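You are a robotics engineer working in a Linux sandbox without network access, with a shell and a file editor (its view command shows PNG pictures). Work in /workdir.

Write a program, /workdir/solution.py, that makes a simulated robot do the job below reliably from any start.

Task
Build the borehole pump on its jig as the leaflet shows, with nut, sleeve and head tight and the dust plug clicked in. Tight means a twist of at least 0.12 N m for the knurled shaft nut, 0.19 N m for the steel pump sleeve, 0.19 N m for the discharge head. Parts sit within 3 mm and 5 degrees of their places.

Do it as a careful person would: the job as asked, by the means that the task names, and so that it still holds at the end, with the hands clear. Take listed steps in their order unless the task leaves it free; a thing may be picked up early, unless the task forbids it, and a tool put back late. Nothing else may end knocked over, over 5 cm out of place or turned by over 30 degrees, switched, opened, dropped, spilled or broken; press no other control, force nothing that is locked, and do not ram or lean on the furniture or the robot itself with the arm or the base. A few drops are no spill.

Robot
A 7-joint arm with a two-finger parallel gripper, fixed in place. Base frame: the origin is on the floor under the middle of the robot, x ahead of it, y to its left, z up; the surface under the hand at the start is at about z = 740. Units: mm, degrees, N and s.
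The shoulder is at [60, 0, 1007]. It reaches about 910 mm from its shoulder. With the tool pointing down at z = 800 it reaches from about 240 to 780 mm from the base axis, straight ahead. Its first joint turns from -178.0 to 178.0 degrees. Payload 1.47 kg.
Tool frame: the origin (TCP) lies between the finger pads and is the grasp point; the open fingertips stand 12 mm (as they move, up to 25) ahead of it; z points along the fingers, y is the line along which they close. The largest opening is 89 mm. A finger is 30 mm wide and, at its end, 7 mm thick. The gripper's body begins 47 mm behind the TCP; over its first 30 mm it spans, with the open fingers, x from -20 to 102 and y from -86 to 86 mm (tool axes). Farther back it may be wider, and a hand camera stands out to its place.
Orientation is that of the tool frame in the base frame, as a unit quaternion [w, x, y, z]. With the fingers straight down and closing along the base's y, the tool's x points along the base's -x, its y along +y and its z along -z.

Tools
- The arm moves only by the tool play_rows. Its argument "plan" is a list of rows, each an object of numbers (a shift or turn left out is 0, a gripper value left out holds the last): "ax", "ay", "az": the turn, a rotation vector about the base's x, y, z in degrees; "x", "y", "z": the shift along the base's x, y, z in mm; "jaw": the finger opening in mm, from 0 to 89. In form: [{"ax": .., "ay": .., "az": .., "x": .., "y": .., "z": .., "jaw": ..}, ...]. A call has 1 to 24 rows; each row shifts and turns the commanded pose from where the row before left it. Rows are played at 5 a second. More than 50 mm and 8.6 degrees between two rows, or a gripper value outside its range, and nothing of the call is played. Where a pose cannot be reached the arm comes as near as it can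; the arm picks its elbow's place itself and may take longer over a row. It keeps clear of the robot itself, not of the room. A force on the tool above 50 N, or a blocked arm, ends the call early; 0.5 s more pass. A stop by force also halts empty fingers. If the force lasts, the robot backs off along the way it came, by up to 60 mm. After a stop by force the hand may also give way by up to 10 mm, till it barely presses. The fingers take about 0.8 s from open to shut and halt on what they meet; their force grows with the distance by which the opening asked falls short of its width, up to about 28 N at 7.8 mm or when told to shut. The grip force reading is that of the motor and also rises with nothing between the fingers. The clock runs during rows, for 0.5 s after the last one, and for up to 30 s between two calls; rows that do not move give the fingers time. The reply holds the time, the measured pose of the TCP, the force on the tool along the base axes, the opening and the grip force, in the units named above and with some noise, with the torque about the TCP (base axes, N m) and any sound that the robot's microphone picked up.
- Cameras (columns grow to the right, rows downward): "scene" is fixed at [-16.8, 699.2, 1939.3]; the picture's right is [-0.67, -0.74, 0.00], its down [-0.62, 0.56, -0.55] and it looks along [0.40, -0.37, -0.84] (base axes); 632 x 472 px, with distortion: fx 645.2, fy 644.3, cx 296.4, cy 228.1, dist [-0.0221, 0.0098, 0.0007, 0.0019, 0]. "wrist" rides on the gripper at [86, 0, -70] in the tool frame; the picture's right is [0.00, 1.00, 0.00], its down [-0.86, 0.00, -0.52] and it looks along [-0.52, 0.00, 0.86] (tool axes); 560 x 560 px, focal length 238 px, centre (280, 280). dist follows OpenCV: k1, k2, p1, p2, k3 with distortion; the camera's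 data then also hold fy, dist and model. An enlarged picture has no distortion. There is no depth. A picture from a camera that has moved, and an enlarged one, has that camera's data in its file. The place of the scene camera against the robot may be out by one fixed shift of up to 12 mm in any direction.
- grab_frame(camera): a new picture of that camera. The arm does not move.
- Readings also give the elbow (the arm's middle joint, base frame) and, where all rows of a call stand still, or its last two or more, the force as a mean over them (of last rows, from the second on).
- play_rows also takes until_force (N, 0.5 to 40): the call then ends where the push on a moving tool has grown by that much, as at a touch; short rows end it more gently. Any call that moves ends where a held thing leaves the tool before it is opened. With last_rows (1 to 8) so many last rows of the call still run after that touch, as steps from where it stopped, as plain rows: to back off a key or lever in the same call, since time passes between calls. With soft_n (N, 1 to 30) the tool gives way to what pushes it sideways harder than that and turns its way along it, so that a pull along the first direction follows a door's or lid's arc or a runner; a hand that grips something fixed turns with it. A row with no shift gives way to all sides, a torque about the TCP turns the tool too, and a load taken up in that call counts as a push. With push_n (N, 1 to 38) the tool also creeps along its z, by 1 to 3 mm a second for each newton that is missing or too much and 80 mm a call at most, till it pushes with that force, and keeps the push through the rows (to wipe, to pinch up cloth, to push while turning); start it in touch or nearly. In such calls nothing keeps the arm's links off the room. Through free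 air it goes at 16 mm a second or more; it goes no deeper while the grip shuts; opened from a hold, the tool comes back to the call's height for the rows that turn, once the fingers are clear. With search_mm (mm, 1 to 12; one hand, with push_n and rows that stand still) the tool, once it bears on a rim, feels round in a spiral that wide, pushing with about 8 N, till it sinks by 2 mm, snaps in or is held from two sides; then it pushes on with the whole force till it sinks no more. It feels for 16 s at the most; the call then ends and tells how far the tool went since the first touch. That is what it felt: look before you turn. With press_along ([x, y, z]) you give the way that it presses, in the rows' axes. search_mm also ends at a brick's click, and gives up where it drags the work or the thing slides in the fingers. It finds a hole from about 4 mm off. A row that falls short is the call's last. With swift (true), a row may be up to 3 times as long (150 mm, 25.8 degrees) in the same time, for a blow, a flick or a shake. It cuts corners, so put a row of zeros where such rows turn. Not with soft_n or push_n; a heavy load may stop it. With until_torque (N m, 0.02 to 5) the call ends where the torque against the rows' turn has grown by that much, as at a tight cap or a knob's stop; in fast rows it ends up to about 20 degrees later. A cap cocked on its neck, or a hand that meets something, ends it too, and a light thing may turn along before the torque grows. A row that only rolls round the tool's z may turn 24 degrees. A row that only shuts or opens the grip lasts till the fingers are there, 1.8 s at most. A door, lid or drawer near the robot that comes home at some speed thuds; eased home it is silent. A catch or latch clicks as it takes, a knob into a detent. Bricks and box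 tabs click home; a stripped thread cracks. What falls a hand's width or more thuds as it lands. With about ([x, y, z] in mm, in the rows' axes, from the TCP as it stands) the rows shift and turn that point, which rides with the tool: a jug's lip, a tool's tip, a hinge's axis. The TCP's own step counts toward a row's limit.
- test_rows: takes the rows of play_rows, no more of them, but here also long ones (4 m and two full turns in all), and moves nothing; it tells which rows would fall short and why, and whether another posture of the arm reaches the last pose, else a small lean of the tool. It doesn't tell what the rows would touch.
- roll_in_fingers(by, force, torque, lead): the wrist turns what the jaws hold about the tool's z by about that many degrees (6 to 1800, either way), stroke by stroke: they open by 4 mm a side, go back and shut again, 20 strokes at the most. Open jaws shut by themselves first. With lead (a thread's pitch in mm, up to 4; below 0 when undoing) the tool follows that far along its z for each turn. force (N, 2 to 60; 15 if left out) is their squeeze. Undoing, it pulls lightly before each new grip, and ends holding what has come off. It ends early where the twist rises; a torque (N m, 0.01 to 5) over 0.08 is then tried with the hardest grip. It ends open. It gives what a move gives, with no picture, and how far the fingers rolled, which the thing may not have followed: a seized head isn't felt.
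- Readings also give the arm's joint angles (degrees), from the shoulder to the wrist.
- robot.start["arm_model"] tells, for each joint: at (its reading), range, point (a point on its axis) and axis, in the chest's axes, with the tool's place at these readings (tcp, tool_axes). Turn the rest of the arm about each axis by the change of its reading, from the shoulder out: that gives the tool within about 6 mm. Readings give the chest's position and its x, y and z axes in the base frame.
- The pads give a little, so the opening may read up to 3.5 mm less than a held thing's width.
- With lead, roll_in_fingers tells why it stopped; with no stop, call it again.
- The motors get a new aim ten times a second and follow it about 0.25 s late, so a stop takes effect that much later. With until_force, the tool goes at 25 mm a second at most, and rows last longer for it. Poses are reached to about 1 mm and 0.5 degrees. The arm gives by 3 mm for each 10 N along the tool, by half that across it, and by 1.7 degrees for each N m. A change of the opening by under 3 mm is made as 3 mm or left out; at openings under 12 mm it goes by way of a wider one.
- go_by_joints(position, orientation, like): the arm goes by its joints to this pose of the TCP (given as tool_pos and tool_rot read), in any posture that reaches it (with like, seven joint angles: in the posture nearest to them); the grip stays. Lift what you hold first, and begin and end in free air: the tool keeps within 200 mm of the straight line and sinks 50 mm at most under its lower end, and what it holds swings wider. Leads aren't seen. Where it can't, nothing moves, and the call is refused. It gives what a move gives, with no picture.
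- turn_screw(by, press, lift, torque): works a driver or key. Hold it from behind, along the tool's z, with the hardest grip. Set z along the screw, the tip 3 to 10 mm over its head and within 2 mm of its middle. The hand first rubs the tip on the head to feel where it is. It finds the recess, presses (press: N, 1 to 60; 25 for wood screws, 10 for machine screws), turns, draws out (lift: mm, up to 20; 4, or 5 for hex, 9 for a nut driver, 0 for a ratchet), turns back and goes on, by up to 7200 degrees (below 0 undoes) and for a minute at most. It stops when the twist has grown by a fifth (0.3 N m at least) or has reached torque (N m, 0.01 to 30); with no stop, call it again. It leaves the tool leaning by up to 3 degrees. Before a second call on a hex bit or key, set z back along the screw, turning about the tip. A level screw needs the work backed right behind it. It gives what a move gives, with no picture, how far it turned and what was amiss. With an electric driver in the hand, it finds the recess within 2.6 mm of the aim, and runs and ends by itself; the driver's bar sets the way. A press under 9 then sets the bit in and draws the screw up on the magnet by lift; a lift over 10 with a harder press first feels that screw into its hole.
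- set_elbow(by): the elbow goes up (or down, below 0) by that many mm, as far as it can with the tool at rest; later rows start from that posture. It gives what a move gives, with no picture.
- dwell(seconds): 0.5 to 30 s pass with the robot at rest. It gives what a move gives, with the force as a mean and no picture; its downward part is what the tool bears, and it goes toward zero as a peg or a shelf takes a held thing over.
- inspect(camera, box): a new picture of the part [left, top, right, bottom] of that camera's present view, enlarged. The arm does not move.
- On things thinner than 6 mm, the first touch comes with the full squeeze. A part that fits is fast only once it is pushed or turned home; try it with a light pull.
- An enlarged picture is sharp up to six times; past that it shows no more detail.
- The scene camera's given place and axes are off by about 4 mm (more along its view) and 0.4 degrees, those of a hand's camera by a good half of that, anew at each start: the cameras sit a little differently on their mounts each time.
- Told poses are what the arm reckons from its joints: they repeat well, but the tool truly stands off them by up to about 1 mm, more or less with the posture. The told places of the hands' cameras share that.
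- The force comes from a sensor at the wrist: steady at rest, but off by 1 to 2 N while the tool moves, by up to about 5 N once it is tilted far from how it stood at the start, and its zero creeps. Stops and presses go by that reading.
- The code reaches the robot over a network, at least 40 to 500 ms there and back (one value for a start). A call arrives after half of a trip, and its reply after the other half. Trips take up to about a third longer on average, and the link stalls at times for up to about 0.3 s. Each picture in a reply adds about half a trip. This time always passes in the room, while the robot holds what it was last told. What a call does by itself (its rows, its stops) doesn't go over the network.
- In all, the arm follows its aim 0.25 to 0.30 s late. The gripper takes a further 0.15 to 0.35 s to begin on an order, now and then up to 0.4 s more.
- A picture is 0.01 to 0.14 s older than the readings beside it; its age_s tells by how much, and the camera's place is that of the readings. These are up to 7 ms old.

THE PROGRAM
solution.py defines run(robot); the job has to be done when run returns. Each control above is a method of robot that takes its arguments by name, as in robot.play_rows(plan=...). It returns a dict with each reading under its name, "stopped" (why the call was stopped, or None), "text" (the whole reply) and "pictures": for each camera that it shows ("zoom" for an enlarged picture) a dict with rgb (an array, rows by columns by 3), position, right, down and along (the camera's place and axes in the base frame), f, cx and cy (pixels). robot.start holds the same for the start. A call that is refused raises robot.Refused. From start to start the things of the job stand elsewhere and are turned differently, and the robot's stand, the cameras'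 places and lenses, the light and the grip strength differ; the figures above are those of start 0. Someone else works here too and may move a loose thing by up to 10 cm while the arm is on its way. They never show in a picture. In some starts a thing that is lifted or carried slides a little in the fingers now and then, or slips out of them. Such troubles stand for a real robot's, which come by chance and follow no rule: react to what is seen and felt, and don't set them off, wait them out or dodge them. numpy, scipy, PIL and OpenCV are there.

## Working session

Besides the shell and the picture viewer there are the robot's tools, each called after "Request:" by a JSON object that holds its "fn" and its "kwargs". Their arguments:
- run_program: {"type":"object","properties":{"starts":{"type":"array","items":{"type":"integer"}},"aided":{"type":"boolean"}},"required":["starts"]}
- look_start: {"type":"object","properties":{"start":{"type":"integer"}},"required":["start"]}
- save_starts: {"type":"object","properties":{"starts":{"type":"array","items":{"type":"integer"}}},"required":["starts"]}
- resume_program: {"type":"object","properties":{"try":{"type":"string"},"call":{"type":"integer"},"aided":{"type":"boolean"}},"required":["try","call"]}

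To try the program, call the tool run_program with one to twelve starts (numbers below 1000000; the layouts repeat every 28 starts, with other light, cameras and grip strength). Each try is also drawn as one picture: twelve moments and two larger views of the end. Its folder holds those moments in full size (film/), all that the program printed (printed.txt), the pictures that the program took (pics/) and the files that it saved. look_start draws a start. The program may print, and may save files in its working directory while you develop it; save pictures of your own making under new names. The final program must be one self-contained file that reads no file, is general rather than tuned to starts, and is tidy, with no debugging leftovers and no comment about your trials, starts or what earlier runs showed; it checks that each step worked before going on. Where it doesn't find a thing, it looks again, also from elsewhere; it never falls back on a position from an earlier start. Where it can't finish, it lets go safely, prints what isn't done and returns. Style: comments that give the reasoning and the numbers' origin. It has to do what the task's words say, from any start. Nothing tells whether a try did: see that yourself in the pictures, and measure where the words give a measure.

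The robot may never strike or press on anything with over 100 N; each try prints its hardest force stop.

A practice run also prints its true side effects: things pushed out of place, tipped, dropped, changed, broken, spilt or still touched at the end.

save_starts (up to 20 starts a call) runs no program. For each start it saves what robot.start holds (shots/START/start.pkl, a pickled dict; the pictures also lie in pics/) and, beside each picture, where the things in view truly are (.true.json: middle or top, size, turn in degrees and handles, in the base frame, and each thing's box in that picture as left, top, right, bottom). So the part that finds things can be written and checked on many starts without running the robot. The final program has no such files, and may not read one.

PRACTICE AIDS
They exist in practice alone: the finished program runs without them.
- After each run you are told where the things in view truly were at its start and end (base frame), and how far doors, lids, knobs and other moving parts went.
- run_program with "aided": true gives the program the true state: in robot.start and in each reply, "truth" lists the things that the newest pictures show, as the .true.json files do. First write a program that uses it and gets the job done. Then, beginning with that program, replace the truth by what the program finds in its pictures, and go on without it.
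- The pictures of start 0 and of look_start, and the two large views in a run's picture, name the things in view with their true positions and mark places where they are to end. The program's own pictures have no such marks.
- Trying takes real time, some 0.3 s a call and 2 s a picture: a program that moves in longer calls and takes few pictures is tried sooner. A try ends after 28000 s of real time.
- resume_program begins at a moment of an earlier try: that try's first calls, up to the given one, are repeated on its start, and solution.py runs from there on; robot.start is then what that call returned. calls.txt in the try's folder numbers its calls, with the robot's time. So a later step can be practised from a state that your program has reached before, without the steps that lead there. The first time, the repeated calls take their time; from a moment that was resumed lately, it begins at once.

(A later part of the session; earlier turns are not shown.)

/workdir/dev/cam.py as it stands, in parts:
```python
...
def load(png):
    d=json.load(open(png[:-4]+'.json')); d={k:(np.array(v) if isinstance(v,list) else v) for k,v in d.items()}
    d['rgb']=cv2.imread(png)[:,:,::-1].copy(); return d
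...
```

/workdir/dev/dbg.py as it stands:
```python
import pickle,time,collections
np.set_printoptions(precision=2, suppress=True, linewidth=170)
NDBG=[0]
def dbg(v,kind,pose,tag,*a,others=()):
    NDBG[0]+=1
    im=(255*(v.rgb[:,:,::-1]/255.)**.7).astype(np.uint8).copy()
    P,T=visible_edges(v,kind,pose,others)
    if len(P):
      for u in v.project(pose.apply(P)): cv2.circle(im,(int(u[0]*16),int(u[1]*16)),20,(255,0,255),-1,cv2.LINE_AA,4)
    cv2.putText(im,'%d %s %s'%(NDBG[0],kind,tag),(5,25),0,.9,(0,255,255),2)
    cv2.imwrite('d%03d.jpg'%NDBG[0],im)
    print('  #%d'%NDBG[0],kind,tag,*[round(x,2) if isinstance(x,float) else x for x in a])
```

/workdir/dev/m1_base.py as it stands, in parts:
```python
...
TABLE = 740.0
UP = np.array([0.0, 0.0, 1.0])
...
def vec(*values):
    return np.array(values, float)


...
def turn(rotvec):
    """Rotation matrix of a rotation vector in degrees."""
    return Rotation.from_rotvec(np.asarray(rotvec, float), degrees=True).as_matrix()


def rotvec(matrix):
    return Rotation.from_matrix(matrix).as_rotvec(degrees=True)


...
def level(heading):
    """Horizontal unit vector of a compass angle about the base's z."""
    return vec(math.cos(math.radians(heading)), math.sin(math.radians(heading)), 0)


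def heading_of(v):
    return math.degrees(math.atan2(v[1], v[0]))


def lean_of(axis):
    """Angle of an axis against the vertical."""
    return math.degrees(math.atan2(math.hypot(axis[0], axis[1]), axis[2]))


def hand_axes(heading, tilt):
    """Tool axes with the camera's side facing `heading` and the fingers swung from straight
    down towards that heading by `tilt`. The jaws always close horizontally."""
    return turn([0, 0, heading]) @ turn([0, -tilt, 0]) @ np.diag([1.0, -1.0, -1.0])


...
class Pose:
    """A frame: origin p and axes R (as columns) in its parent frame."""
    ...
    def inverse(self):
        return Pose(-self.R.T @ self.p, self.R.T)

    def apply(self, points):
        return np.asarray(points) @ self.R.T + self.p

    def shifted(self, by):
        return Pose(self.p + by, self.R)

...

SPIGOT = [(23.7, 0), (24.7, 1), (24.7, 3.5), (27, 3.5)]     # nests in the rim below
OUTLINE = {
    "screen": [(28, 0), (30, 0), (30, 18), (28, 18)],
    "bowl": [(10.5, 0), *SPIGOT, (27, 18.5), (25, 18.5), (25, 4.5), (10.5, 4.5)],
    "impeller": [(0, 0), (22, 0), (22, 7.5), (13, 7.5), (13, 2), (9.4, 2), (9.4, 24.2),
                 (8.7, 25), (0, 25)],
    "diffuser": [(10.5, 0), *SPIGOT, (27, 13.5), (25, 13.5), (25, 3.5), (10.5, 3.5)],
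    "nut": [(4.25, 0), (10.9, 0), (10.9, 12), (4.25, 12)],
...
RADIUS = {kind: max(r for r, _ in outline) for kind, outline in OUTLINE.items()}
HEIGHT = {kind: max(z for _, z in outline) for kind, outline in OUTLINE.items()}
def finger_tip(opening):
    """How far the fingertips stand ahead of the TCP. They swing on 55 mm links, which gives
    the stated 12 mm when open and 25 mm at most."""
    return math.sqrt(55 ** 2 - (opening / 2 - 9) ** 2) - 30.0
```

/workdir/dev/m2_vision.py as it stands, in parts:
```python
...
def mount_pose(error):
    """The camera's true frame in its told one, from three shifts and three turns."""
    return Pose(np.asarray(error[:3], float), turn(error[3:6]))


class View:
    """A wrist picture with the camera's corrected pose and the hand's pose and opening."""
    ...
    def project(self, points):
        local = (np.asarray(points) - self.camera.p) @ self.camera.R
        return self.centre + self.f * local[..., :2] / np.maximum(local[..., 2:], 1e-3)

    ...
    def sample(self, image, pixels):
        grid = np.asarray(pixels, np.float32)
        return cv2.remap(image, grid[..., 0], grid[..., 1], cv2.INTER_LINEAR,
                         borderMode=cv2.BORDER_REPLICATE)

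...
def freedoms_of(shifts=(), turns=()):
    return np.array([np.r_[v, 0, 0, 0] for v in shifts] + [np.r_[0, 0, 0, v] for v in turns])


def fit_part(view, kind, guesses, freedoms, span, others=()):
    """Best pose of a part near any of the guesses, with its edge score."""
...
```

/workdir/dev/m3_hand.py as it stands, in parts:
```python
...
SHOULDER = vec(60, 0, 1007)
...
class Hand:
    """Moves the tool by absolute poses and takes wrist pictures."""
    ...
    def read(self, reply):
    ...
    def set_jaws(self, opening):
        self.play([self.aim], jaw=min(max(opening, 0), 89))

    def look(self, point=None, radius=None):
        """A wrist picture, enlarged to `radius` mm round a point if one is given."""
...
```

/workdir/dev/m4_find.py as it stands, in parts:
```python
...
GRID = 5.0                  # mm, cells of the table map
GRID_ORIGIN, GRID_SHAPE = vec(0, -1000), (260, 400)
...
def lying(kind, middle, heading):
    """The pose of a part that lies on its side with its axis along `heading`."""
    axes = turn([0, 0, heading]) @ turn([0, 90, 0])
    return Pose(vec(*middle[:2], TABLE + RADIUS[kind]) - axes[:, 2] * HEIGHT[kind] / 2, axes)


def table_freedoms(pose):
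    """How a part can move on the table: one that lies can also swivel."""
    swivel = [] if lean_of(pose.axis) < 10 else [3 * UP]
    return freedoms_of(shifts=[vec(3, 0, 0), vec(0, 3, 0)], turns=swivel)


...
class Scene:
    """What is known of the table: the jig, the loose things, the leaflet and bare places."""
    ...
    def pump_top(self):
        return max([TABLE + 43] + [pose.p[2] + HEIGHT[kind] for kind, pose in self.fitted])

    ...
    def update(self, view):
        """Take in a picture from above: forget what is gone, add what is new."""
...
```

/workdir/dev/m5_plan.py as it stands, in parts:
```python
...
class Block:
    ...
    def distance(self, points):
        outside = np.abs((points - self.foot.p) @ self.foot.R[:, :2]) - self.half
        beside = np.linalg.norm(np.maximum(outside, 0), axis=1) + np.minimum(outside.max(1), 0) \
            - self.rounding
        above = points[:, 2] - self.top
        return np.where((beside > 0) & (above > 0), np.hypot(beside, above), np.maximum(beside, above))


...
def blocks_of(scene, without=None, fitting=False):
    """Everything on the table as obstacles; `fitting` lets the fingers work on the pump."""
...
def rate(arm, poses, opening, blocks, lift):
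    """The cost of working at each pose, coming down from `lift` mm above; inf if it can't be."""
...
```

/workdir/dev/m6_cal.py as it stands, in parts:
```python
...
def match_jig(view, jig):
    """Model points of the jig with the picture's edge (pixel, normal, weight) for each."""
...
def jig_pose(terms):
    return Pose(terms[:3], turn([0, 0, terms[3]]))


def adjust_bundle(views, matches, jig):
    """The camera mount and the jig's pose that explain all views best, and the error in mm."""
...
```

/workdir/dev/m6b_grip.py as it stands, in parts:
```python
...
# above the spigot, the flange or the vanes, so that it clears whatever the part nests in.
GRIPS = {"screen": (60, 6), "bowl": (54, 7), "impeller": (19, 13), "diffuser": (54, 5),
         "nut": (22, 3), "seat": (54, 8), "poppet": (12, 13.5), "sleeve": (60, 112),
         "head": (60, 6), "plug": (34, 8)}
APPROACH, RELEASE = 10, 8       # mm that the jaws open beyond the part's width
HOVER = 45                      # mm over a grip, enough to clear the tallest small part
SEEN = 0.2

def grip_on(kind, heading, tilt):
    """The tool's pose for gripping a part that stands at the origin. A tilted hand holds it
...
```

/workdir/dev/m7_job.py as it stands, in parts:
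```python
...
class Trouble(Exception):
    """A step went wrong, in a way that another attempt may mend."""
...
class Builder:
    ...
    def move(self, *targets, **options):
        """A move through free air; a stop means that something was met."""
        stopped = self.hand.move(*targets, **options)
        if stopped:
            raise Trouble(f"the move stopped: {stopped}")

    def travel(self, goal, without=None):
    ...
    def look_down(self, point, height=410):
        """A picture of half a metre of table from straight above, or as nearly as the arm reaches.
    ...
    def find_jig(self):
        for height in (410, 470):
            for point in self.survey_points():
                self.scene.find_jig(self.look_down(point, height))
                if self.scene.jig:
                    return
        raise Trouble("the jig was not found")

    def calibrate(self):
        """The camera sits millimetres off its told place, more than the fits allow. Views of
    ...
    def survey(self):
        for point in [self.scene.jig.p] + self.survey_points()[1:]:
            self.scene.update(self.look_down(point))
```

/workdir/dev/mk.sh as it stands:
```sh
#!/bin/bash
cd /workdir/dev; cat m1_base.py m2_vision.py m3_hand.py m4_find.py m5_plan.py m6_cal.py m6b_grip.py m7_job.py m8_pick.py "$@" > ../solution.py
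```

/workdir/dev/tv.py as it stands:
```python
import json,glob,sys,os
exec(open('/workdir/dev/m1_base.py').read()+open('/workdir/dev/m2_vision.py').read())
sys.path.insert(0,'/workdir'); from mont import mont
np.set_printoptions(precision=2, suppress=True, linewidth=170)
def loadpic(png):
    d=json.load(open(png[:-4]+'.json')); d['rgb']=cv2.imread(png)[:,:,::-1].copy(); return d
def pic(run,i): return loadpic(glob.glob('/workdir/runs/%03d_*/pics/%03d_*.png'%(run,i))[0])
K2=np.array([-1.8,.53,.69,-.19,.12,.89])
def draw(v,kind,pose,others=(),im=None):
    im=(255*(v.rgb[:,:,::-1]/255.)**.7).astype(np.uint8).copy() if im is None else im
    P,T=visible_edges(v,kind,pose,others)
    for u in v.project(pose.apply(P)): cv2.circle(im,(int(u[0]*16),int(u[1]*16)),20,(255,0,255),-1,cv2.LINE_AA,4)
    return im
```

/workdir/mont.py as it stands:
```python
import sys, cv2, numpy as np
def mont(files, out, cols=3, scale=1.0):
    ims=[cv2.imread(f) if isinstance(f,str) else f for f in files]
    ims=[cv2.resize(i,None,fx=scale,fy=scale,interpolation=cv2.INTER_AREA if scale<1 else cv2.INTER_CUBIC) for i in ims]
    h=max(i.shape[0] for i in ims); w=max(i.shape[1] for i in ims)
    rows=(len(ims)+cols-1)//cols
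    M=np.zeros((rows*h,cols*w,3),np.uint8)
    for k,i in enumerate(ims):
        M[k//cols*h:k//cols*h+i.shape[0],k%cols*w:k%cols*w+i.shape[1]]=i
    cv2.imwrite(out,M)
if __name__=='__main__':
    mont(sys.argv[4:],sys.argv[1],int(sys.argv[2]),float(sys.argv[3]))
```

Request:
{"fn": "run_program", "kwargs": {"starts": [28]}}

```text
start 28: the program crashed; ended at 55 s after 64 calls; force stops 0; side effects: none; picture: runs/018_start28/film.png
truly, at the start (base frame, mm): suction screen middle [641.0, -86.0, 749.0], turned 12.0 degrees; stage bowl middle [539.0, 143.0, 749.0], turned 110.0 degrees; stage impeller middle [651.0, 136.0, 752.0], turned 145.0 degrees; stage diffuser middle [536.0, 293.0, 747.0], turned -172.0 degrees; stage bowl middle [679.0, 2.0, 749.0], turned 63.0 degrees; stage impeller middle [397.0, 104.0, 752.0], turned 120.0 degrees; stage diffuser middle [508.0, -16.0, 747.0], turned 105.0 degrees; stage bowl middle [741.0, 195.0, 749.0], turned 15.0 degrees; stage impeller middle [615.0, 410.0, 752.0], turned 96.0 degrees; stage diffuser middle [628.0, 321.0, 747.0], turned -120.0 degrees; stage bowl middle [338.0, 415.0, 749.0], turned -48.0 degrees; stage impeller middle [473.0, 456.0, 752.0], turned 129.0 degrees; stage diffuser middle [724.0, 461.0, 747.0], turned 170.0 degrees; valve seat middle [456.0, -270.0, 755.0], turned -155.0 degrees; valve poppet middle [751.0, 51.0, 752.0], turned 150.0 degrees; knurled shaft nut middle [674.0, -247.0, 746.0], turned -115.0 degrees
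truly, at the end (base frame, mm): suction screen middle [641.0, -86.0, 749.0], turned 12.0 degrees; stage bowl middle [539.0, 143.0, 749.0], turned 110.0 degrees; stage impeller middle [651.0, 136.0, 752.0], turned 145.0 degrees; stage diffuser middle [536.0, 293.0, 747.0], turned -172.0 degrees; stage bowl middle [679.0, 2.0, 749.0], turned 63.0 degrees; stage impeller middle [397.0, 104.0, 752.0], turned 120.0 degrees; stage diffuser middle [508.0, -16.0, 747.0], turned 105.0 degrees; stage bowl middle [741.0, 195.0, 749.0], turned 15.0 degrees; stage impeller middle [615.0, 410.0, 752.0], turned 96.0 degrees; stage diffuser middle [628.0, 321.0, 747.0], turned -120.0 degrees; stage bowl middle [338.0, 415.0, 749.0], turned -48.0 degrees; stage impeller middle [473.0, 456.0, 752.0], turned 129.0 degrees; valve seat middle [456.0, -270.0, 755.0], turned -155.0 degrees; valve poppet middle [751.0, 51.0, 752.0], turned 150.0 degrees; knurled shaft nut middle [674.0, -247.0, 746.0], turned -115.0 degrees; steel pump sleeve middle [886.0, -122.0, 770.0], turned -51.0 degrees
[-0.2 -0.4  0.3] [ 0.2  0.1 -0.1] [ 0.  -0.1  0. ] [ 0.1  0.  -0.1] [ 0.1 -0.2  0. ] [0. 0. 0.] [0.  0.  0.3] [ 0.2  0.  -0.1] [ 0.  -0.1  0.1] [0.1 0.  0.1] Traceback (most recent call last):
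  File "<frozen runpy>", line 203, in _run_module_as_main
  File "<frozen runpy>", line 88, in _run_code
  File "solution.py", line 1181, in run
    b.travel(Pose(tip + height * UP+back, hand_axes(azimuth_of(tip) + heading, tilt)))
    ~~~~~~~~^^^^^^^^^^^^^^^^^^^^^^^^^^^^^^^^^^^^^^^^^^^^^^^^^^^^^^^^^^^^^^^^^^^^^^^^^^
  File "solution.py", line 1018, in travel
    raise Trouble("no free way")
<run_path>.Trouble: no free way
```

```bash
cd /workdir/dev && cat > t9.py <<'EOF'
from tv import *
import pickle
for m in ('m3_hand','m4_find','m5_plan','m6_cal'): exec(open('/workdir/dev/%s.py'%m).read())
fs=sorted(glob.glob('../runs/018_start28/pics/*_zoom.png'))[-34:]
A=[fs[i] for i in (0,2,4)]+[fs[6+4*k+j] for k in range(7) for j in (0,1)]
B=[f for f in fs if f not in A]
for F in (A,B):
    mount=mount_pose([2.3,.12,-.53,-.1,.01,.11]); jig=Pose(vec(594.5,49.6,739))
    V=[View(loadpic(f),mount,89) for f in F]
    for it in range(2):
        for v in V: v.camera=v.told*mount
        mount,jig,err=adjust_bundle(V,[match_jig(v,jig) for v in V],jig)
    print(mount.p,rotvec(mount.R),jig.p,err)
# vote map
R=np.arange(18,34,.1); Z=np.arange(4,50,.1)
ims=[]
for sel in ([9,11,13,15],[3,5,7]):
  M=np.zeros((len(Z),len(R)))
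  for v in [V[i] for i in sel]:
    g=np.linalg.norm(np.hypot(cv2.Sobel(v.soft,-1,1,0),cv2.Sobel(v.soft,-1,0,1)),axis=2); g=g/(g+.15)
    for a in range(0,360,6):
        P=vec(*jig.p[:2],740)+R[None,:,None]*level(a)+Z[:,None,None]*UP
        M+=v.sample(g,v.project(P))
  ims.append(M)
v=V[5]; im=draw(v,'jig',jig); im2=draw(V[7],'jig',jig)
def crop(v,im):
    u=v.project(jig.p+25*UP).astype(int); return cv2.resize(im[max(u[1]-150,0):u[1]+150,max(u[0]-150,0):u[0]+150],None,fx=2,fy=2,interpolation=cv2.INTER_CUBIC)
mont([crop(V[5],im),crop(V[5],(255*(V[5].rgb[:,:,::-1]/255.)**.7).astype(np.uint8))],'/tmp/a.png',2,1)
EOF
python3 t9.py
```

```text
[ 2.17  0.27 -0.49] [-0.09  0.03  0.05] [594.58  49.6  739.31] [0.14 0.14 0.14 0.15 0.12 0.21 0.18 0.17 0.23 0.14 0.13 0.15 0.14 0.18 0.17 0.15 0.14]
[ 2.21  0.3  -0.47] [-0.08  0.03  0.03] [594.6   49.6  739.28] [0.12 0.14 0.19 0.13 0.12 0.21 0.14 0.19 0.2  0.1  0.12 0.15 0.14 0.15 0.18 0.16 0.16]
```

View /tmp/a.png

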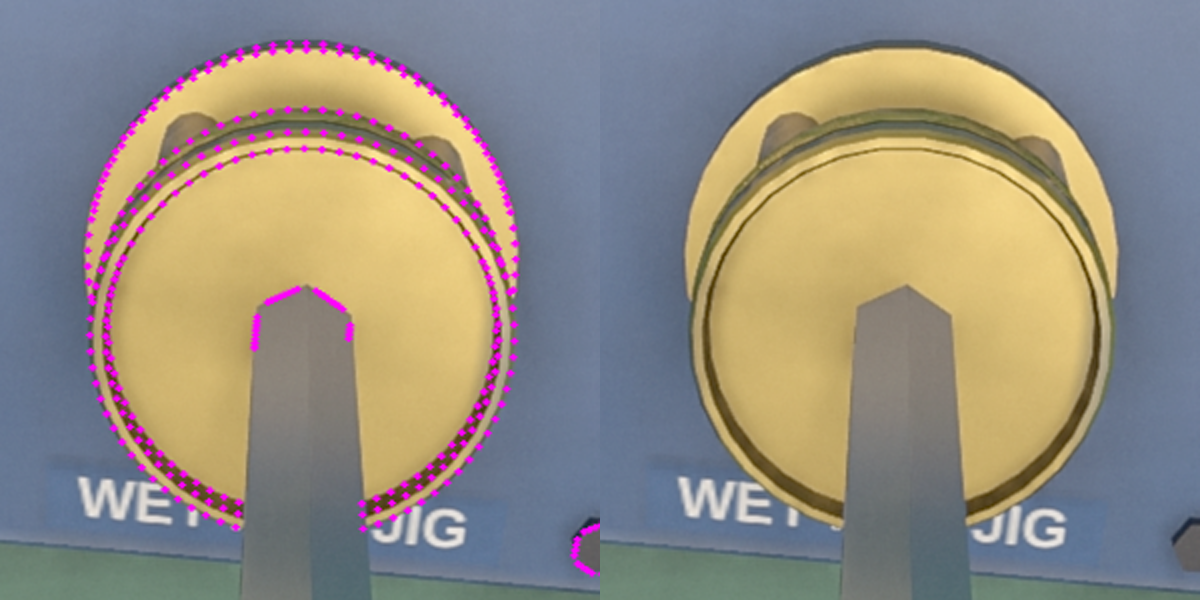

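```bash
cd /workdir/dev && cat > t9.py <<'EOF'
from tv import *
import pickle
for m in ('m3_hand','m4_find','m5_plan','m6_cal'): exec(open('/workdir/dev/%s.py'%m).read())
for run in ('013_start34','014_start2','014_start28','014_start31','014_start37'):
    run='../runs/'+run
    S=pickle.load(open(run+'/state.pkl','rb')); mount=Pose(*S['mount']); jig=Pose(*S['jig'])
    fs=sorted(glob.glob(run+'/pics/*_zoom.png'))[-13-17:-13]
    V=[View(loadpic(f),mount,89) for f in fs]
    for it in range(2):
        for v in V: v.camera=v.told*mount
        M=[match_jig(v,jig) for v in V]
        mount,jig,err=adjust_bundle(V,M,jig)
    def mis(t):
        mount, pose = mount_pose(t[:6]), jig_pose(t[6:])
        for view, (points, pixels, normals, weight) in zip(V, M):
            view.camera = view.told * mount
            world = pose.apply(points)
            size = np.linalg.norm(world - view.camera.p, axis=1) / view.f
            yield np.sum((view.project(world) - pixels) * normals, 1) * size, weight / (weight.sum() + 20)
    for z0,zs in ((740,5),(742,.001)):
        def res(t): return np.concatenate([m*np.sqrt(12*s)/.3 for m,s in mis(t)]+[t[:3]/10,t[3:6]/2,[(t[8]-z0)/zs]])
        r=least_squares(res,np.r_[np.zeros(6),jig.p,0]); print(r.x,round(r.cost,1),np.sqrt(np.diag(np.linalg.inv(r.jac.T@r.jac)))[[1,2,3,8]])
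EOF
python3 t9.py
```

```text
[ -0.83  -1.67  -7.24   0.11  -0.12   0.1  594.7  -49.85 740.06   0.1 ] 35.6 [0.16 0.13 0.03 0.14]
[ -0.8   -0.49  -6.81   0.27  -0.12   0.1  594.68 -49.84 742.     0.1 ] 125.5 [0.13 0.12 0.03 0.  ]
[ -1.24   0.68   2.98  -0.11   0.04   0.27 594.9  -49.33 739.49  -0.16] 51.6 [0.15 0.12 0.03 0.15]
[ -1.19   2.14   3.46   0.11   0.03   0.27 594.87 -49.34 742.    -0.15] 201.1 [0.12 0.12 0.03 0.  ]
[  2.09   0.29  -0.36  -0.08   0.05   0.06 594.56  49.65 739.11   0.02] 32.8 [0.15 0.12 0.03 0.15]
[  2.     1.98   0.21   0.17   0.07   0.06 594.53  49.63 742.     0.02] 231.6 [0.12 0.12 0.03 0.  ]
[  2.16  -3.07  -1.51  -0.09  -0.     0.27 595.8  148.69 740.17  -0.32] 43.2 [0.16 0.12 0.03 0.15]
[  2.11  -1.92  -1.18   0.08   0.     0.28 595.79 148.68 742.    -0.32] 122.1 [0.13 0.12 0.03 0.  ]
[   0.13    0.57   -0.92   -0.24   -0.03   -0.02  594.62 -151.3   739.64   -0.03] 47.6 [0.15 0.12 0.03 0.15]
[   0.12    1.91   -0.46   -0.05   -0.04   -0.02  594.59 -151.29  742.     -0.03] 180.1 [0.13 0.12 0.03 0.  ]
```

```bash
cd /workdir/dev && python3 - <<'EOF'
s=open('m1_base.py').read()
s=s.replace('(24.7, 3.5), (27, 3.5)]','(24.7, 4), (27, 4)]')
s=s.replace('(27, 18.5), (25, 18.5), (25, 4.5), (10.5, 4.5)','(27, 19), (25, 19), (25, 5), (10.5, 5)')
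s=s.replace('(27, 13.5), (25, 13.5), (25, 3.5), (10.5, 3.5)','(27, 14), (25, 14), (25, 4), (10.5, 4)')
open('m1_base.py','w').write(s)
s=open('m6b_grip.py').read()
s=s.replace('"diffuser": (54, 5)','"diffuser": (54, 5.5)')
s+='''def grips_on(thing, tilts):
    """All ways to grip a thing: (tilt against its axis, its pose, the tool's pose)."""
    if lean_of(thing.pose.axis) < 10:
        return [(tilt, thing.pose, Pose(thing.pose.p) * grip_on(thing.kind, heading, tilt))
                for tilt in tilts for heading in range(0, 360, 10)]
    # A lying tube is taken across its middle, and either end may become its top.
    ways = []
    for heading in heading_of(thing.pose.axis) + vec(0, 180):
        pose = lying(thing.kind, thing.middle, heading)
        for tilt in (50, 60, 70, 80, 90):
            for roll in range(-30, 31, 10):
                axes = hand_axes(roll, tilt)
                anchor = axes @ vec(0, 0, finger_tip(GRIPS[thing.kind][0]) - 10 + abs(roll) / 6)
                ways.append((tilt, pose, pose * Pose(HEIGHT[thing.kind] / 2 * UP - anchor, axes)))
    return ways


'''
open('m6b_grip.py','w').write(s)
EOF
cat > m8_pick.py <<'EOF'
    # Planning grips

    def entry_height(self):
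        return max(self.scene.pump_top(), TABLE + HEIGHT["jig"]) + 8

    def best_place(self, kind, held, target, fitting, without=None, spins=range(0, 360, 10)):
        """The cheapest way to hold a part at a target, which it may be spun about: (cost, pose)."""
        poses = [Pose(target.p, target.R @ turn([0, 0, spin])) for spin in spins]
        lift = max(self.entry_height() - target.p[2], 30) if fitting else HOVER
        cost = rate(self.arm, [pose * held.inverse() for pose in poses], GRIPS[kind][0] + RELEASE,
                    blocks_of(self.scene, without, fitting), lift)
        return cost.min(), poses[cost.argmin()]

    def best_grip(self, thing, tilts, target, fitting):
        """The cheapest grip that also serves to set the thing on a target: (cost, pose, tool)."""
        ways = grips_on(thing, tilts)
        cost = rate(self.arm, [tool for _, _, tool in ways], GRIPS[thing.kind][0] + APPROACH,
                    blocks_of(self.scene, thing), HOVER)
        later = {}
        for i, (tilt, pose, tool) in enumerate(ways):
            if np.isfinite(cost[i]) and tilt not in later:
                later[tilt] = self.best_place(thing.kind, tool.inverse() * pose, target, fitting, thing)[0]
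            cost[i] += later.get(tilt, np.inf)
        return cost.min(), *ways[cost.argmin()][1:]

    def stations(self, without):
        """Bare places within easy reach, those with the most room first."""
        places = np.array([vec(*SHOULDER[:2], TABLE) + radius * level(azimuth)
                           for radius in range(380, 621, 30) for azimuth in range(-55, 56, 4)])
        room = np.min([block.distance(places) for block in blocks_of(self.scene, without)], axis=0)
        bare = cv2.erode(self.scene.bare.astype(np.uint8), np.ones((17, 17), np.uint8))
        room *= bare[tuple(np.round((places[:, :2] - GRID_ORIGIN) / GRID).astype(int).T)]
        merit = np.minimum(room, 130) - np.linalg.norm(places - self.scene.jig.p, axis=1) / 20
        return [Pose(places[i]) for i in np.argsort(-merit) if room[i] > 55]

    # Taking hold

    def sight(self, thing, span):
        """Look at a thing from where the hand is; returns the motion that updates its pose."""
        view = self.hand.look(thing.middle, math.hypot(RADIUS[thing.kind], HEIGHT[thing.kind] / 2) + 12)
        pose, score = fit_part(view, thing.kind, [thing.pose], table_freedoms(thing.pose), span)
        dbg(view, thing.kind, pose, 'sight', score, pose.p - thing.pose.p)  # DBG
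        if score < SEEN:
            raise Trouble(f"the {thing.kind} is not where it was")
        if lean_of(pose.axis) < 10:
            motion = Pose(pose.p - thing.pose.p)
        else:
            motion = pose * thing.pose.inverse()
        thing.pose = pose
        return motion

    def pick(self, thing, tool):
        kind, width = thing.kind, GRIPS[thing.kind][0]
        self.hand.set_jaws(width + APPROACH)
        self.travel(tool.shifted(HOVER * UP))
        tool = self.sight(thing, 8) * tool
        self.move(tool.shifted(HOVER * UP))
        self.move(tool, stride=5, until_force=5)
        self.sight(thing, 4)
        self.hand.set_jaws(0)
        print('  grip', self.hand.opening, self.hand.reply['grasp_force'], self.hand.force, self.hand.pose.p - tool.p)  # DBG
        held = self.hand.pose.inverse() * thing.pose
        self.held = kind, held.shifted(-held.apply(HEIGHT[kind] / 2 * UP) * (0, 1, 0))
        self.scene.things.remove(thing)
        self.move(self.hand.aim.shifted(HOVER * UP))

    def measure_held(self):
        """Where the part sits in the fingers: it can slide along the pads and pivot between them."""
        kind, held = self.held
        tool = self.hand.pose
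        pose = tool * held
        view = self.hand.look(pose.apply(HEIGHT[kind] / 2 * UP), math.hypot(RADIUS[kind], HEIGHT[kind] / 2) + 8)
        x, y, z = tool.R.T
        freedoms = freedoms_of(shifts=[2 * x, 0.7 * y, 2 * z], turns=[2 * y, 0.3 * x, 0.3 * z])
        fitted, score = fit_part(view, kind, [pose], freedoms, 5)
        dbg(view, kind, fitted, 'held', score, fitted.p - pose.p, rotvec(fitted.R @ pose.R.T))  # DBG
        self.held = kind, tool.inverse() * fitted

    def lower(self, target, entry, fitting, spins=range(0, 360, 10)):
        kind, held = self.held
        cost, target = self.best_place(kind, held, target, fitting, None, spins)
        above = Pose(vec(*target.p[:2], entry), target.R)
        self.travel(above * held.inverse())
        self.move(above * held.inverse())
        self.measure_held()
        grip = self.held[1].inverse()
        self.move(above * grip)
        stopped = self.hand.move(target.shifted(7 * UP) * grip, stride=5, until_force=5)
        if stopped: print('  down', bool(stopped), (self.hand.pose * self.held[1]).p - target.p, self.hand.force)  # DBG
        if not stopped:
            stopped = self.hand.move(target.shifted(-5 * UP) * grip, stride=1.5, until_force=5)
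            print('  seat', bool(stopped), (self.hand.pose * self.held[1]).p - target.p, self.hand.force)  # DBG
        return target

    def release(self, rise):
        self.hand.set_jaws(GRIPS[self.held[0]][0] + RELEASE)
        self.held = None
        self.move(self.hand.aim.shifted(rise * UP))

    def locate(self, kind, tilts, target):
        thing = min((t for t in self.scene.things if t.kind == kind),
                    key=lambda t: self.best_grip(t, tilts, target, True)[0])
        self.scene.update(self.look_down(thing.middle))
        return min((t for t in self.scene.things if t.kind == kind),
                   key=lambda t: np.linalg.norm(t.middle - thing.middle))

    def restage(self, thing):
        station = self.stations(thing)[0]
        cost, thing.pose, tool = self.best_grip(thing, ALL_TILTS, station, False)
        print('  restage', station.p, cost, lean_of(-tool.axis))  # DBG
        self.pick(thing, tool)
        thing.pose = self.lower(station, TABLE + 20, False)
        self.release(HOVER)
        self.scene.things.append(thing)

    def fetch(self, kind, target):
        tilts = (0,) if kind in ("nut", "sleeve", "head") else ALL_TILTS
        thing = self.locate(kind, tilts, target)
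        if lean_of(thing.pose.axis) > 10 or not np.isfinite(self.best_grip(thing, tilts, target, True)[0]):
            self.restage(thing)
        cost, thing.pose, tool = self.best_grip(thing, tilts, target, True)
        print('  pick', thing.pose.p, cost, lean_of(-tool.axis))  # DBG
        self.pick(thing, tool)


EOF
sed -i 's/^SEEN = 0.2/SEEN = 0.2\nALL_TILTS = (0, 20, 35, 47, 53, 58, 62)/' m6b_grip.py
cat >> dbg.py <<'EOF'
class Counting:
    def __init__(s,r): s.r=r; s.n=0; s.start=r.start; s.Refused=r.Refused
    def __getattr__(s,k):
        f=getattr(s.r,k)
        def g(**a):
            out=f(**a); s.n+=1; return out
        return g
def plain(o):
    if isinstance(o,(Pose,Thing,Scene,Arm)): return ('O',type(o).__name__,{k:plain(v) for k,v in o.__dict__.items() if k!='cells'})
    if isinstance(o,(list,tuple)): return ('L',type(o).__name__,[plain(v) for v in o])
    return o
def unplain(o):
    if isinstance(o,tuple) and o[0]=='O':
        c=globals()[o[1]]; x=Scene() if c is Scene else c.__new__(c); x.__dict__.update({k:unplain(v) for k,v in o[2].items()}); return x
    if isinstance(o,tuple): return {'list':list,'tuple':tuple}[o[1]](unplain(v) for v in o[2])
    return o
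def save(b,name):
    pickle.dump(plain((b.arm,b.scene,b.held,b.hand.mount,b.hand.aim)),open('ck_%s.pkl'%name,'wb')); print('CK',name,'call',b.robot.n,'t',b.hand.reply['t'])
def load(robot,path):
    b=Builder.__new__(Builder); b.robot=Counting(robot); b.hand=Hand(b.robot)
    b.arm,b.scene,b.held,b.hand.mount,b.hand.aim=unplain(pickle.load(open(path,'rb'))); return b
EOF
cat > p5.py <<'EOF'
def run(robot):
    b=Builder(Counting(robot)); b.find_jig(); b.calibrate(); b.survey(); sc=b.scene; h=b.hand
    steps=[('screen',14)]+[(k,z+25*i) for i in range(4) for k,z in (('bowl',40),('impeller',45),('diffuser',55))]
    for kind,z in steps:
        target=Pose(vec(*sc.jig.p[:2],TABLE+z),sc.jig.R)
        b.fetch(kind,target)
        target=b.lower(target,b.entry_height(),True,range(0,360,60 if kind=='impeller' else 10))
        b.release(15)
        v=h.look(target.p+HEIGHT[kind]*UP,45)
        p,s=fit_part(v,kind,[target,target.shifted(3.5*UP)],freedoms_of(shifts=np.eye(3)*2,turns=np.eye(3)[:2]*2),3)
        dbg(v,kind,p,'placed',s,p.p-target.p,lean_of(p.axis))
        sc.fitted.append((kind,target))
        b.move(h.aim.shifted((b.entry_height()-target.p[2])*UP))
    save(b,'nut')
    target=Pose(vec(*sc.jig.p[:2],TABLE+150),sc.jig.R)
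    b.fetch('nut',target); b.lower(target,b.entry_height(),True)
    save(b,'roll')
    for i in range(3):
        h.read(robot.roll_in_fingers(by=1800,lead=1.25,torque=0.2,force=15)); print(h.reply['text'][:600],(h.pose*b.held[1]).p)
EOF
./mk.sh dbg.py p5.py
```

```text
(no output)
```

Request:
{"fn": "run_program", "kwargs": {"starts": [28]}}

```text
start 28: the program ran to its end; ended at 697 s after 400 calls; force stops 0; side effects: none; picture: runs/019_start28/film.png
truly, at the start (base frame, mm): suction screen middle [641.0, -86.0, 749.0], turned 12.0 degrees; stage bowl middle [539.0, 143.0, 749.0], turned 110.0 degrees; stage impeller middle [651.0, 136.0, 752.0], turned 145.0 degrees; stage diffuser middle [536.0, 293.0, 747.0], turned -172.0 degrees; stage bowl middle [679.0, 2.0, 749.0], turned 63.0 degrees; stage impeller middle [397.0, 104.0, 752.0], turned 120.0 degrees; stage diffuser middle [508.0, -16.0, 747.0], turned 105.0 degrees; stage bowl middle [741.0, 195.0, 749.0], turned 15.0 degrees; stage impeller middle [615.0, 410.0, 752.0], turned 96.0 degrees; stage diffuser middle [628.0, 321.0, 747.0], turned -120.0 degrees; stage bowl middle [338.0, 415.0, 749.0], turned -48.0 degrees; stage impeller middle [473.0, 456.0, 752.0], turned 129.0 degrees; stage diffuser middle [724.0, 461.0, 747.0], turned 170.0 degrees; valve seat middle [456.0, -270.0, 755.0], turned -155.0 degrees; valve poppet middle [751.0, 51.0, 752.0], turned 150.0 degrees; knurled shaft nut middle [674.0, -247.0, 746.0], turned -115.0 degrees
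truly, at the end (base frame, mm): suction screen middle [595.0, 51.0, 763.0], turned 42.0 degrees; stage bowl middle [596.0, 50.0, 814.0], turned 110.0 degrees; stage impeller middle [595.0, 50.0, 872.0], turned 91.0 degrees; stage diffuser middle [595.0, 50.0, 802.0], turned 157.0 degrees; stage bowl middle [596.0, 50.0, 864.0], turned 73.0 degrees; stage diffuser middle [595.0, 50.0, 852.0], turned 115.0 degrees; stage bowl middle [595.0, 49.0, 839.0], turned 45.0 degrees; stage diffuser middle [596.0, 49.0, 827.0], turned -120.0 degrees; stage bowl middle [595.0, 50.0, 789.0], turned 92.0 degrees; stage diffuser middle [595.0, 50.0, 877.0], turned 60.0 degrees; valve seat middle [456.0, -270.0, 755.0], turned -155.0 degrees; valve poppet middle [751.0, 51.0, 752.0], turned 150.0 degrees; knurled shaft nut middle [595.0, 50.0, 891.0], turned -5.0 degrees; steel pump sleeve middle [886.0, -122.0, 770.0], turned -51.0 degrees; discharge head middle [412.0, -88.0, 759.0], turned -42.0 degrees; red dust plug middle [630.0, -412.0, 748.0], turned -66.0 degrees
[651.01 135.4  740.  ] 3.183204446657307 0.0
  #45 impeller sight 0.61 [-0.62  0.86  0.  ]
  #46 impeller sight 0.59 [0.41 0.14 0.  ]
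  grip 18.9 27.7 [-0.2 -0.6 -0.2] [0.41 0.44 0.1 ]
  #47 impeller held 0.53 [ 0.48 -0.52  0.47] [-0.14  0.65  0.07]
  seat True [0.53 0.11 0.47] [-0.3 -0.5  0.3]
  #48 impeller placed 0.48 [0.36 0.39 0.15] 0.31
  pick [723.46 460.37 740.  ] 4.160791497738726 34.99999999999999
  #49 diffuser sight 0.52 [-0.21  0.41  0.  ]
  #50 diffuser sight 0.54 [-0.14 -0.22  0.  ]
  grip 53.6 27.7 [-0.6 -0.8 -0.4] [0.4  0.11 0.2 ]
  #51 diffuser held 0.6 [-0.56 -1.45  0.35] [ 0.79  0.1  -0.01]
  seat True [ 0.57  0.66 -0.32] [-0.6 -0.5  0.3]
  #52 diffuser placed 0.57 [ 0.59 -0.68  0.04] 0.27
CK nut call 376 t 506.4
  pick [ 673.9  -247.39  740.  ] 0.8708852495722363 0.0
  #53 nut sight 0.61 [0.31 0.3  0.  ]
  #54 nut sight 0.59 [-0.22  0.04  0.  ]
  grip 22.1 28.5 [-0.5 -0.3 -0.2] [ 0.39 -0.41  0.34]
  #55 nut held 0.62 [-0.13 -0.52 -0.14] [ 0.03 -0.21 -0.  ]
  seat True [-0.01  0.02  2.86] [-0.3 -0.4 -0.3]
CK roll call 396 t 529.4
t: 591.8
tool_pos: [594.7, 50.3, 918.6]
tool_rot: [0.004, -0.169, 0.986, 0.002]
ft_force: [-0.6, -0.9, -0.7]
mean force: [-0.45, -1.02, -0.75]
wrist_torque: [0.15, -0.09, 0.0]
gripper_width: 33.6
grasp_force: 0.0
joint angles: [20.2, 15.5, -16.3, 106.3, 5.3, 58.4, 162.1]
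elbow: [184.0, 30.0, 1276.0]
chest position: [0.1, -0.0, 1007.0]
chest axes: [[1.0, 0.0, 0.0], [0.0, 1.0, 0.0], [0.0, 0.0, 1.0]]
fingers rolled: 1070.0
strokes: 7 [595.61  51.25 890.17]
t: 651.4
tool_pos: [594.7, 50.5, 915.7]
tool_rot: [0.007, -0.253, 0.967, -0.003]
ft_force: [-0.3, -0.9, -0.4]
mean force: [-0.24, -0.84, -0.34]
wrist_torque: [0.14, -0.04, 0.01]
gripper_width: 32.9
grasp_force: 0.0
joint angles: [18.9, 15.3, -14.7, 107.1, 4.2, 57.2, 153.2]
elbow: [184.1, 27.9, 1276.1]
chest position: [0.1, -0.0, 1007.0]
chest axes: [[1.0, 0.0, 0.0], [0.0, 1.0, 0.0], [0.0, 0.0, 1.0]]
fingers rolled: 890.0
strokes: 6 [595.69  51.34 887.27]
t: 697.4
tool_pos: [595.2, 50.0, 914.9]
tool_rot: [-0.001, 0.933, -0.361, 0.002]
ft_force: [-0.4, -0.6, -0.5]
mean force: [-0.23, -0.62, -0.55]
wrist_torque: [0.09, -0.04, 0.01]
gripper_width: 32.9
grasp_force: 0.0
joint angles: [7.7, 15.3, -2.6, 106.4, 0.8, 57.9, 47.0]
elbow: [187.0, 15.0, 1275.9]
chest position: [0.1, -0.0, 1007.0]
chest axes: [[1.0, 0.0, 0.0], [0.0, 1.0, 0.0], [0.0, 0.0, 1.0]]
fingers rolled: 489.0
strokes: 5
stopped: the twist at the wrist rose to the torque asked for [594.29  50.26 886.45]
```

```bash
cd /workdir/dev && tail -2 ../runs/019_start28/calls.txt; grep -E "seat|down|placed" ../runs/019_start28/printed.txt | cut -c1-70 | paste - - ; python3 - <<'EOF'
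s=open('dbg.py').read()
s=s.replace("NDBG=[0]","NDBG=[0]\nimport builtins\nsay=builtins.print\ndef print(*a,**k):\n    with open('log.txt','a') as f: builtins.print(*a,file=f,**k)")
open('dbg.py','w').write(s)
EOF
cat > p6.py <<'EOF'
def run(robot):
    b=load(robot,'/workdir/runs/019_start28/ck_roll.pkl'); sc=b.scene; h=b.hand; h.aim=h.pose; b.held=None
    b.move(h.aim.shifted(40*UP))
    J=sc.jig
    sc.fitted.append(('nut',Pose(vec(*J.p[:2],885))))
    def check(kind,target,r=40):
        v=h.look(target.p+HEIGHT[kind]*UP,r)
        p,s=fit_part(v,kind,[target,target.shifted(3.5*UP)],freedoms_of(shifts=np.eye(3)*2,turns=np.eye(3)[:2]*2),3)
        dbg(v,kind,p,'placed',s,p.p-target.p,lean_of(p.axis))
    check('nut',sc.fitted[-1][1],25)
    for kind,z in (('seat',140),('poppet',161)):
        target=Pose(vec(*J.p[:2],TABLE+z),J.R)
        b.fetch(kind,target); target=b.lower(target,b.entry_height(),True); b.release(30); check(kind,target); sc.fitted.append((kind,target))
    save(b,'sleeve')
    target=Pose(vec(*J.p[:2],TABLE+40),J.R)
    b.fetch('sleeve',target); b.lower(target,b.entry_height(),True)
    save(b,'sleeveroll')
    for i in range(3):
        h.read(b.robot.roll_in_fingers(by=1800,lead=1.5,torque=0.3,force=20)); print(h.reply['text'].split('fingers rolled')[1],h.force,(h.pose*b.held[1]).p)
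        if h.reply['stopped']: break
EOF
./mk.sh dbg.py p6.py
```

```text
398 651.4 s roll_in_fingers
399 697.4 s roll_in_fingers
  seat True [0.13 0.5  1.76] [-0.3  0.1  0.7]	  #4 screen placed 0.46 [ 0.24 -0.06  0.29] 0.62
  seat True [0.02 0.17 0.31] [-0.2  0.3  0.5]	  #8 bowl placed 0.51 [ 0.27 -0.16  0.56] 0.38
  seat True [0.3  0.43 0.73] [ 0.2 -0.5  0.6]	  #12 impeller placed 0.43 [ 0.11 -0.09  0.65] 0.73
  seat True [0.06 0.05 0.17] [ 0.2 -0.2  0.1]	  #16 diffuser placed 0.56 [ 0.06 -0.17  0.09] 1.1
  seat True [0.35 0.55 0.45] [ 0.1 -0.3  0.4]	  #20 bowl placed 0.53 [ 0.51  0.24 -0.11] 0.47
  seat True [0.24 0.03 0.62] [ 0.2 -0.5  0.4]	  #24 impeller placed 0.43 [0.31 0.04 0.75] 0.62
  seat True [ 0.62 -0.31  0.12] [-0.5 -0.4  0. ]	  #28 diffuser placed 0.59 [0.53 0.01 0.47] 0.92
  seat True [ 0.95 -0.84  0.1 ] [-0.8 -0.3  0.7]	  #32 bowl placed 0.53 [-0.34 -0.27  0.8 ] 1.06
  seat True [-0.2  -0.38  1.27] [-0.9 -0.3  0.6]	  #36 impeller placed 0.45 [ 0.33 -0.08  1.03] 0.88
  seat True [ 0.45  0.14 -0.52] [-0.5 -0.6  0. ]	  #40 diffuser placed 0.46 [-0.01 -0.1  -0.1 ] 0.74
  seat True [ 0.39  0.2  -0.36] [-0.4 -0.5  0.2]	  #44 bowl placed 0.52 [ 0.82 -0.05 -0.24] 0.21
  seat True [0.53 0.11 0.47] [-0.3 -0.5  0.3]	  #48 impeller placed 0.48 [0.36 0.39 0.15] 0.31
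  seat True [ 0.57  0.66 -0.32] [-0.6 -0.5  0.3]	  #52 diffuser placed 0.57 [ 0.59 -0.68  0.04] 0.27
  seat True [-0.01  0.02  2.86] [-0.3 -0.4 -0.3]	
```

Request:
{"fn": "resume_program", "kwargs": {"try": "019_start28", "call": 399}}

```text
start 28: the program ran to its end; ended at 997 s after 93 calls; force stops 0; side effects: none; picture: runs/020_start28/film.png
truly, at the start (base frame, mm): suction screen middle [641.0, -86.0, 749.0], turned 12.0 degrees; stage bowl middle [539.0, 143.0, 749.0], turned 110.0 degrees; stage impeller middle [651.0, 136.0, 752.0], turned 145.0 degrees; stage diffuser middle [536.0, 293.0, 747.0], turned -172.0 degrees; stage bowl middle [679.0, 2.0, 749.0], turned 63.0 degrees; stage impeller middle [397.0, 104.0, 752.0], turned 120.0 degrees; stage diffuser middle [508.0, -16.0, 747.0], turned 105.0 degrees; stage bowl middle [741.0, 195.0, 749.0], turned 15.0 degrees; stage impeller middle [615.0, 410.0, 752.0], turned 96.0 degrees; stage diffuser middle [628.0, 321.0, 747.0], turned -120.0 degrees; stage bowl middle [338.0, 415.0, 749.0], turned -48.0 degrees; stage impeller middle [473.0, 456.0, 752.0], turned 129.0 degrees; stage diffuser middle [724.0, 461.0, 747.0], turned 170.0 degrees; valve seat middle [456.0, -270.0, 755.0], turned -155.0 degrees; valve poppet middle [751.0, 51.0, 752.0], turned 150.0 degrees; knurled shaft nut middle [674.0, -247.0, 746.0], turned -115.0 degrees
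truly, at the end (base frame, mm): suction screen middle [596.0, 50.0, 763.0], turned 99.0 degrees; stage bowl middle [596.0, 49.0, 814.0], turned 109.0 degrees; stage diffuser middle [596.0, 50.0, 802.0], turned 157.0 degrees; stage bowl middle [595.0, 50.0, 864.0], turned 72.0 degrees; stage diffuser middle [595.0, 50.0, 852.0], turned 115.0 degrees; stage bowl middle [596.0, 50.0, 839.0], turned 45.0 degrees; stage diffuser middle [595.0, 49.0, 827.0], turned -120.0 degrees; stage bowl middle [595.0, 50.0, 789.0], turned 92.0 degrees; stage diffuser middle [596.0, 50.0, 877.0], turned 60.0 degrees; valve seat middle [596.0, 50.0, 894.0], turned -119.0 degrees; valve poppet middle [596.0, 49.0, 913.0], turned 176.0 degrees; steel pump sleeve middle [595.0, 50.0, 839.0], turned -45.0 degrees; discharge head middle [412.0, -88.0, 759.0], turned -42.0 degrees; red dust plug middle [630.0, -412.0, 748.0], turned -66.0 degrees; leaflet middle [919.0, 291.0, 873.0], turned -88.0 degrees
```

```bash
cd /workdir/runs/020* && cat log.txt
```

```text
  #1 nut placed 0.67 [ 0.36  0.17 -0.21] 0.14
  pick [ 456.32 -271.28  740.  ] 1.1463601662210887 0.0
  #2 seat sight 0.58 [-0.33  0.82  0.  ]
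  #3 seat sight 0.57 [-0.04 -0.19  0.  ]
  grip 53.6 28.0 [-0.5 -0.6 -0.6] [ 0.31 -0.24  0.43]
  #4 seat held 0.56 [-0.04 -0.5   0.3 ] [ 0.08 -0.2  -0.  ]
  seat True [ 0.75 -0.08 -0.4 ] [-0.7 -0.7 -0.3]
  #5 seat placed 0.55 [ 0.74 -0.13 -0.18] 0.39
  pick [751.47  50.65 740.  ] 1.3257383867641632 0.0
  #6 poppet sight 0.49 [-0.4  -0.45  0.  ]
  #7 poppet sight 0.54 [0.09 0.04 0.  ]
  grip 11.5 27.8 [-0.7 -0.7 -0.6] [-0.07 -0.    0.08]
  #8 poppet held 0.55 [-0.34 -0.35  0.1 ] [-0.04  0.21  0.  ]
  seat True [-0.04 -0.11 -0.2 ] [-0.4 -0.6 -0.1]
  #9 poppet placed 0.56 [ 0.03 -0.63 -0.4 ] 0.39
CK sleeve call 48 t 751.7
  restage [ 600.92 -144.94  740.  ] 6.827432043936753 35.531347762804174
  #10 sleeve sight 0.41 [-0.79  0.16 -1.6 ]
  #11 sleeve sight 0.36 [ 0.55 -0.99 -1.85]
  grip 60.0 28.1 [-0.4 -0.8 -0.7] [ 0.17 -0.34  0.17]
  #12 sleeve held 0.47 [-0.24  0.63 -0.6 ] [ 0.82  0.08 -0.02]
  seat False [ 0.56  0.06 -5.05] [-0.8 -0.7 -4.1]
  pick [ 600.92 -144.94  740.  ] 4.2687895059389644 0.0
  #13 sleeve sight 0.28 [-1.64 -4.04  0.  ]
  #14 sleeve sight 0.3 [0.34 0.2  0.  ]
  grip 60.0 27.7 [-0.1  1.1 -0.6] [0.22 0.18 0.27]
  #15 sleeve held 0.4 [-0.66 -0.33 -4.27] [ 0.22 -0.03  0.  ]
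  seat False [ 0.68  0.39 -5.76] [-0.8 -0.5 -4.1]
CK sleeveroll call 90 t 807.8
: 1070.0
strokes: 7 [-0.8 -0.1 -0.9] [595.23  50.48 773.84]
: 890.0
strokes: 6 [-0.7 -0.1 -0.8] [595.75  53.38 775.27]
: 900.0
strokes: 6 [-0.9 -0.2 -0.8] [595.64  50.38 776.55]
```

```bash
cd /workdir/runs/020* && python3 ../../mont.py /tmp/a.png 4 .6 d010.jpg d012.jpg d013.jpg d015.jpg; tail -4 calls.txt; cd ../../dev; cat > p6.py <<'EOF'
def run(robot):
    h=Hand(robot); h.mount=mount_pose([2.3,.12,-.53,-.1,.01,.11]); J=vec(594.51,49.61,740)
    h.move(h.aim.shifted(60*UP))
    v=h.look(J+165*UP,45); dbg(v,'nut',Pose(J),'top')
    R=hand_axes(0,75)
    h.move(Pose(J+vec(-110,0,270),R)); h.set_jaws(89); h.move(Pose(J+vec(-110,0,75),R))
    v=h.look(J+40*UP,40); dbg(v,'nut',Pose(J),'side')
    T=h.reply['truth']; T=T if isinstance(T,list) else T['things']
    for t in T:
        if t['name'][:5] not in ('stage',): print(t)
EOF
./mk.sh dbg.py p6.py
```

```text
489 807.8 s play_rows
490 871.8 s roll_in_fingers
491 933.5 s roll_in_fingers
492 996.9 s roll_in_fingers
```

View /tmp/a.png

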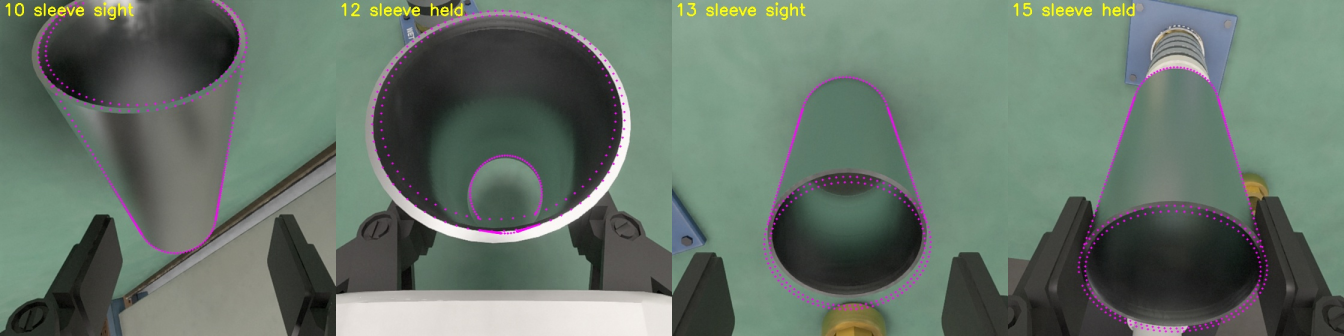

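Request:
{"fn": "resume_program", "kwargs": {"try": "020_start28", "call": 492, "aided": true}}

```text
start 28: the program ran to its end; ended at 1007 s after 6 calls; force stops 0; side effects: none; picture: runs/021_start28/film.png
truly, at the start (base frame, mm): suction screen middle [641.0, -86.0, 749.0], turned 12.0 degrees; stage bowl middle [539.0, 143.0, 749.0], turned 110.0 degrees; stage impeller middle [651.0, 136.0, 752.0], turned 145.0 degrees; stage diffuser middle [536.0, 293.0, 747.0], turned -172.0 degrees; stage bowl middle [679.0, 2.0, 749.0], turned 63.0 degrees; stage impeller middle [397.0, 104.0, 752.0], turned 120.0 degrees; stage diffuser middle [508.0, -16.0, 747.0], turned 105.0 degrees; stage bowl middle [741.0, 195.0, 749.0], turned 15.0 degrees; stage impeller middle [615.0, 410.0, 752.0], turned 96.0 degrees; stage diffuser middle [628.0, 321.0, 747.0], turned -120.0 degrees; stage bowl middle [338.0, 415.0, 749.0], turned -48.0 degrees; stage impeller middle [473.0, 456.0, 752.0], turned 129.0 degrees; stage diffuser middle [724.0, 461.0, 747.0], turned 170.0 degrees; valve seat middle [456.0, -270.0, 755.0], turned -155.0 degrees; valve poppet middle [751.0, 51.0, 752.0], turned 150.0 degrees; knurled shaft nut middle [674.0, -247.0, 746.0], turned -115.0 degrees
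truly, at the end (base frame, mm): suction screen middle [595.0, 50.0, 763.0], turned 48.0 degrees; valve seat middle [595.0, 49.0, 894.0], turned -117.0 degrees; valve poppet middle [595.0, 49.0, 913.0], turned 178.0 degrees; steel pump sleeve middle [595.0, 50.0, 839.0], turned -44.0 degrees; discharge head middle [412.0, -88.0, 759.0], turned -42.0 degrees; red dust plug middle [630.0, -412.0, 748.0], turned -66.0 degrees
```

```bash
cd /workdir/runs/021* && cat log.txt | cut -c1-200; python3 ../../mont.py /tmp/a.png 2 1 d001.jpg d002.jpg
```

```text
  #1 nut top
  #2 nut side
{'name': 'suction screen', 'centre': [595.0, 50.0, 763.0], 'size': [60.0, 60.0, 18.0], 'yaw': 48.0, 'tilt': 0, 'foot_top_z': [754.0, 772.0]}
{'name': 'valve seat', 'centre': [595.0, 49.0, 894.0], 'size': [54.0, 54.0, 29.0], 'yaw': -117.0, 'tilt': 0, 'foot_top_z': [880.0, 909.0]}
{'name': 'valve poppet', 'centre': [595.0, 49.0, 913.0], 'size': [28.0, 28.0, 24.0], 'yaw': 178.0, 'tilt': 0, 'foot_top_z': [901.0, 925.0]}
{'name': 'knurled shaft nut', 'centre': [595.0, 50.0, 891.0], 'size': [22.0, 22.0, 12.0], 'yaw': -6.0, 'tilt': 0, 'foot_top_z': [885.0, 897.0]}
{'name': 'steel pump sleeve', 'centre': [595.0, 50.0, 839.0], 'size': [60.0, 60.0, 134.0], 'yaw': -44.0, 'tilt': 180, 'foot_top_z': [772.0, 906.0]}
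{'name': 'discharge head', 'centre': [412.0, -88.0, 759.0], 'size': [60.0, 60.0, 38.0], 'yaw': -42.0, 'tilt': 0, 'foot_top_z': [740.0, 778.0]}
{'name': 'red dust plug', 'centre': [630.0, -412.0, 748.0], 'size': [34.0, 34.0, 16.0], 'yaw': -66.0, 'tilt': 0, 'foot_top_z': [740.0, 756.0]}
```

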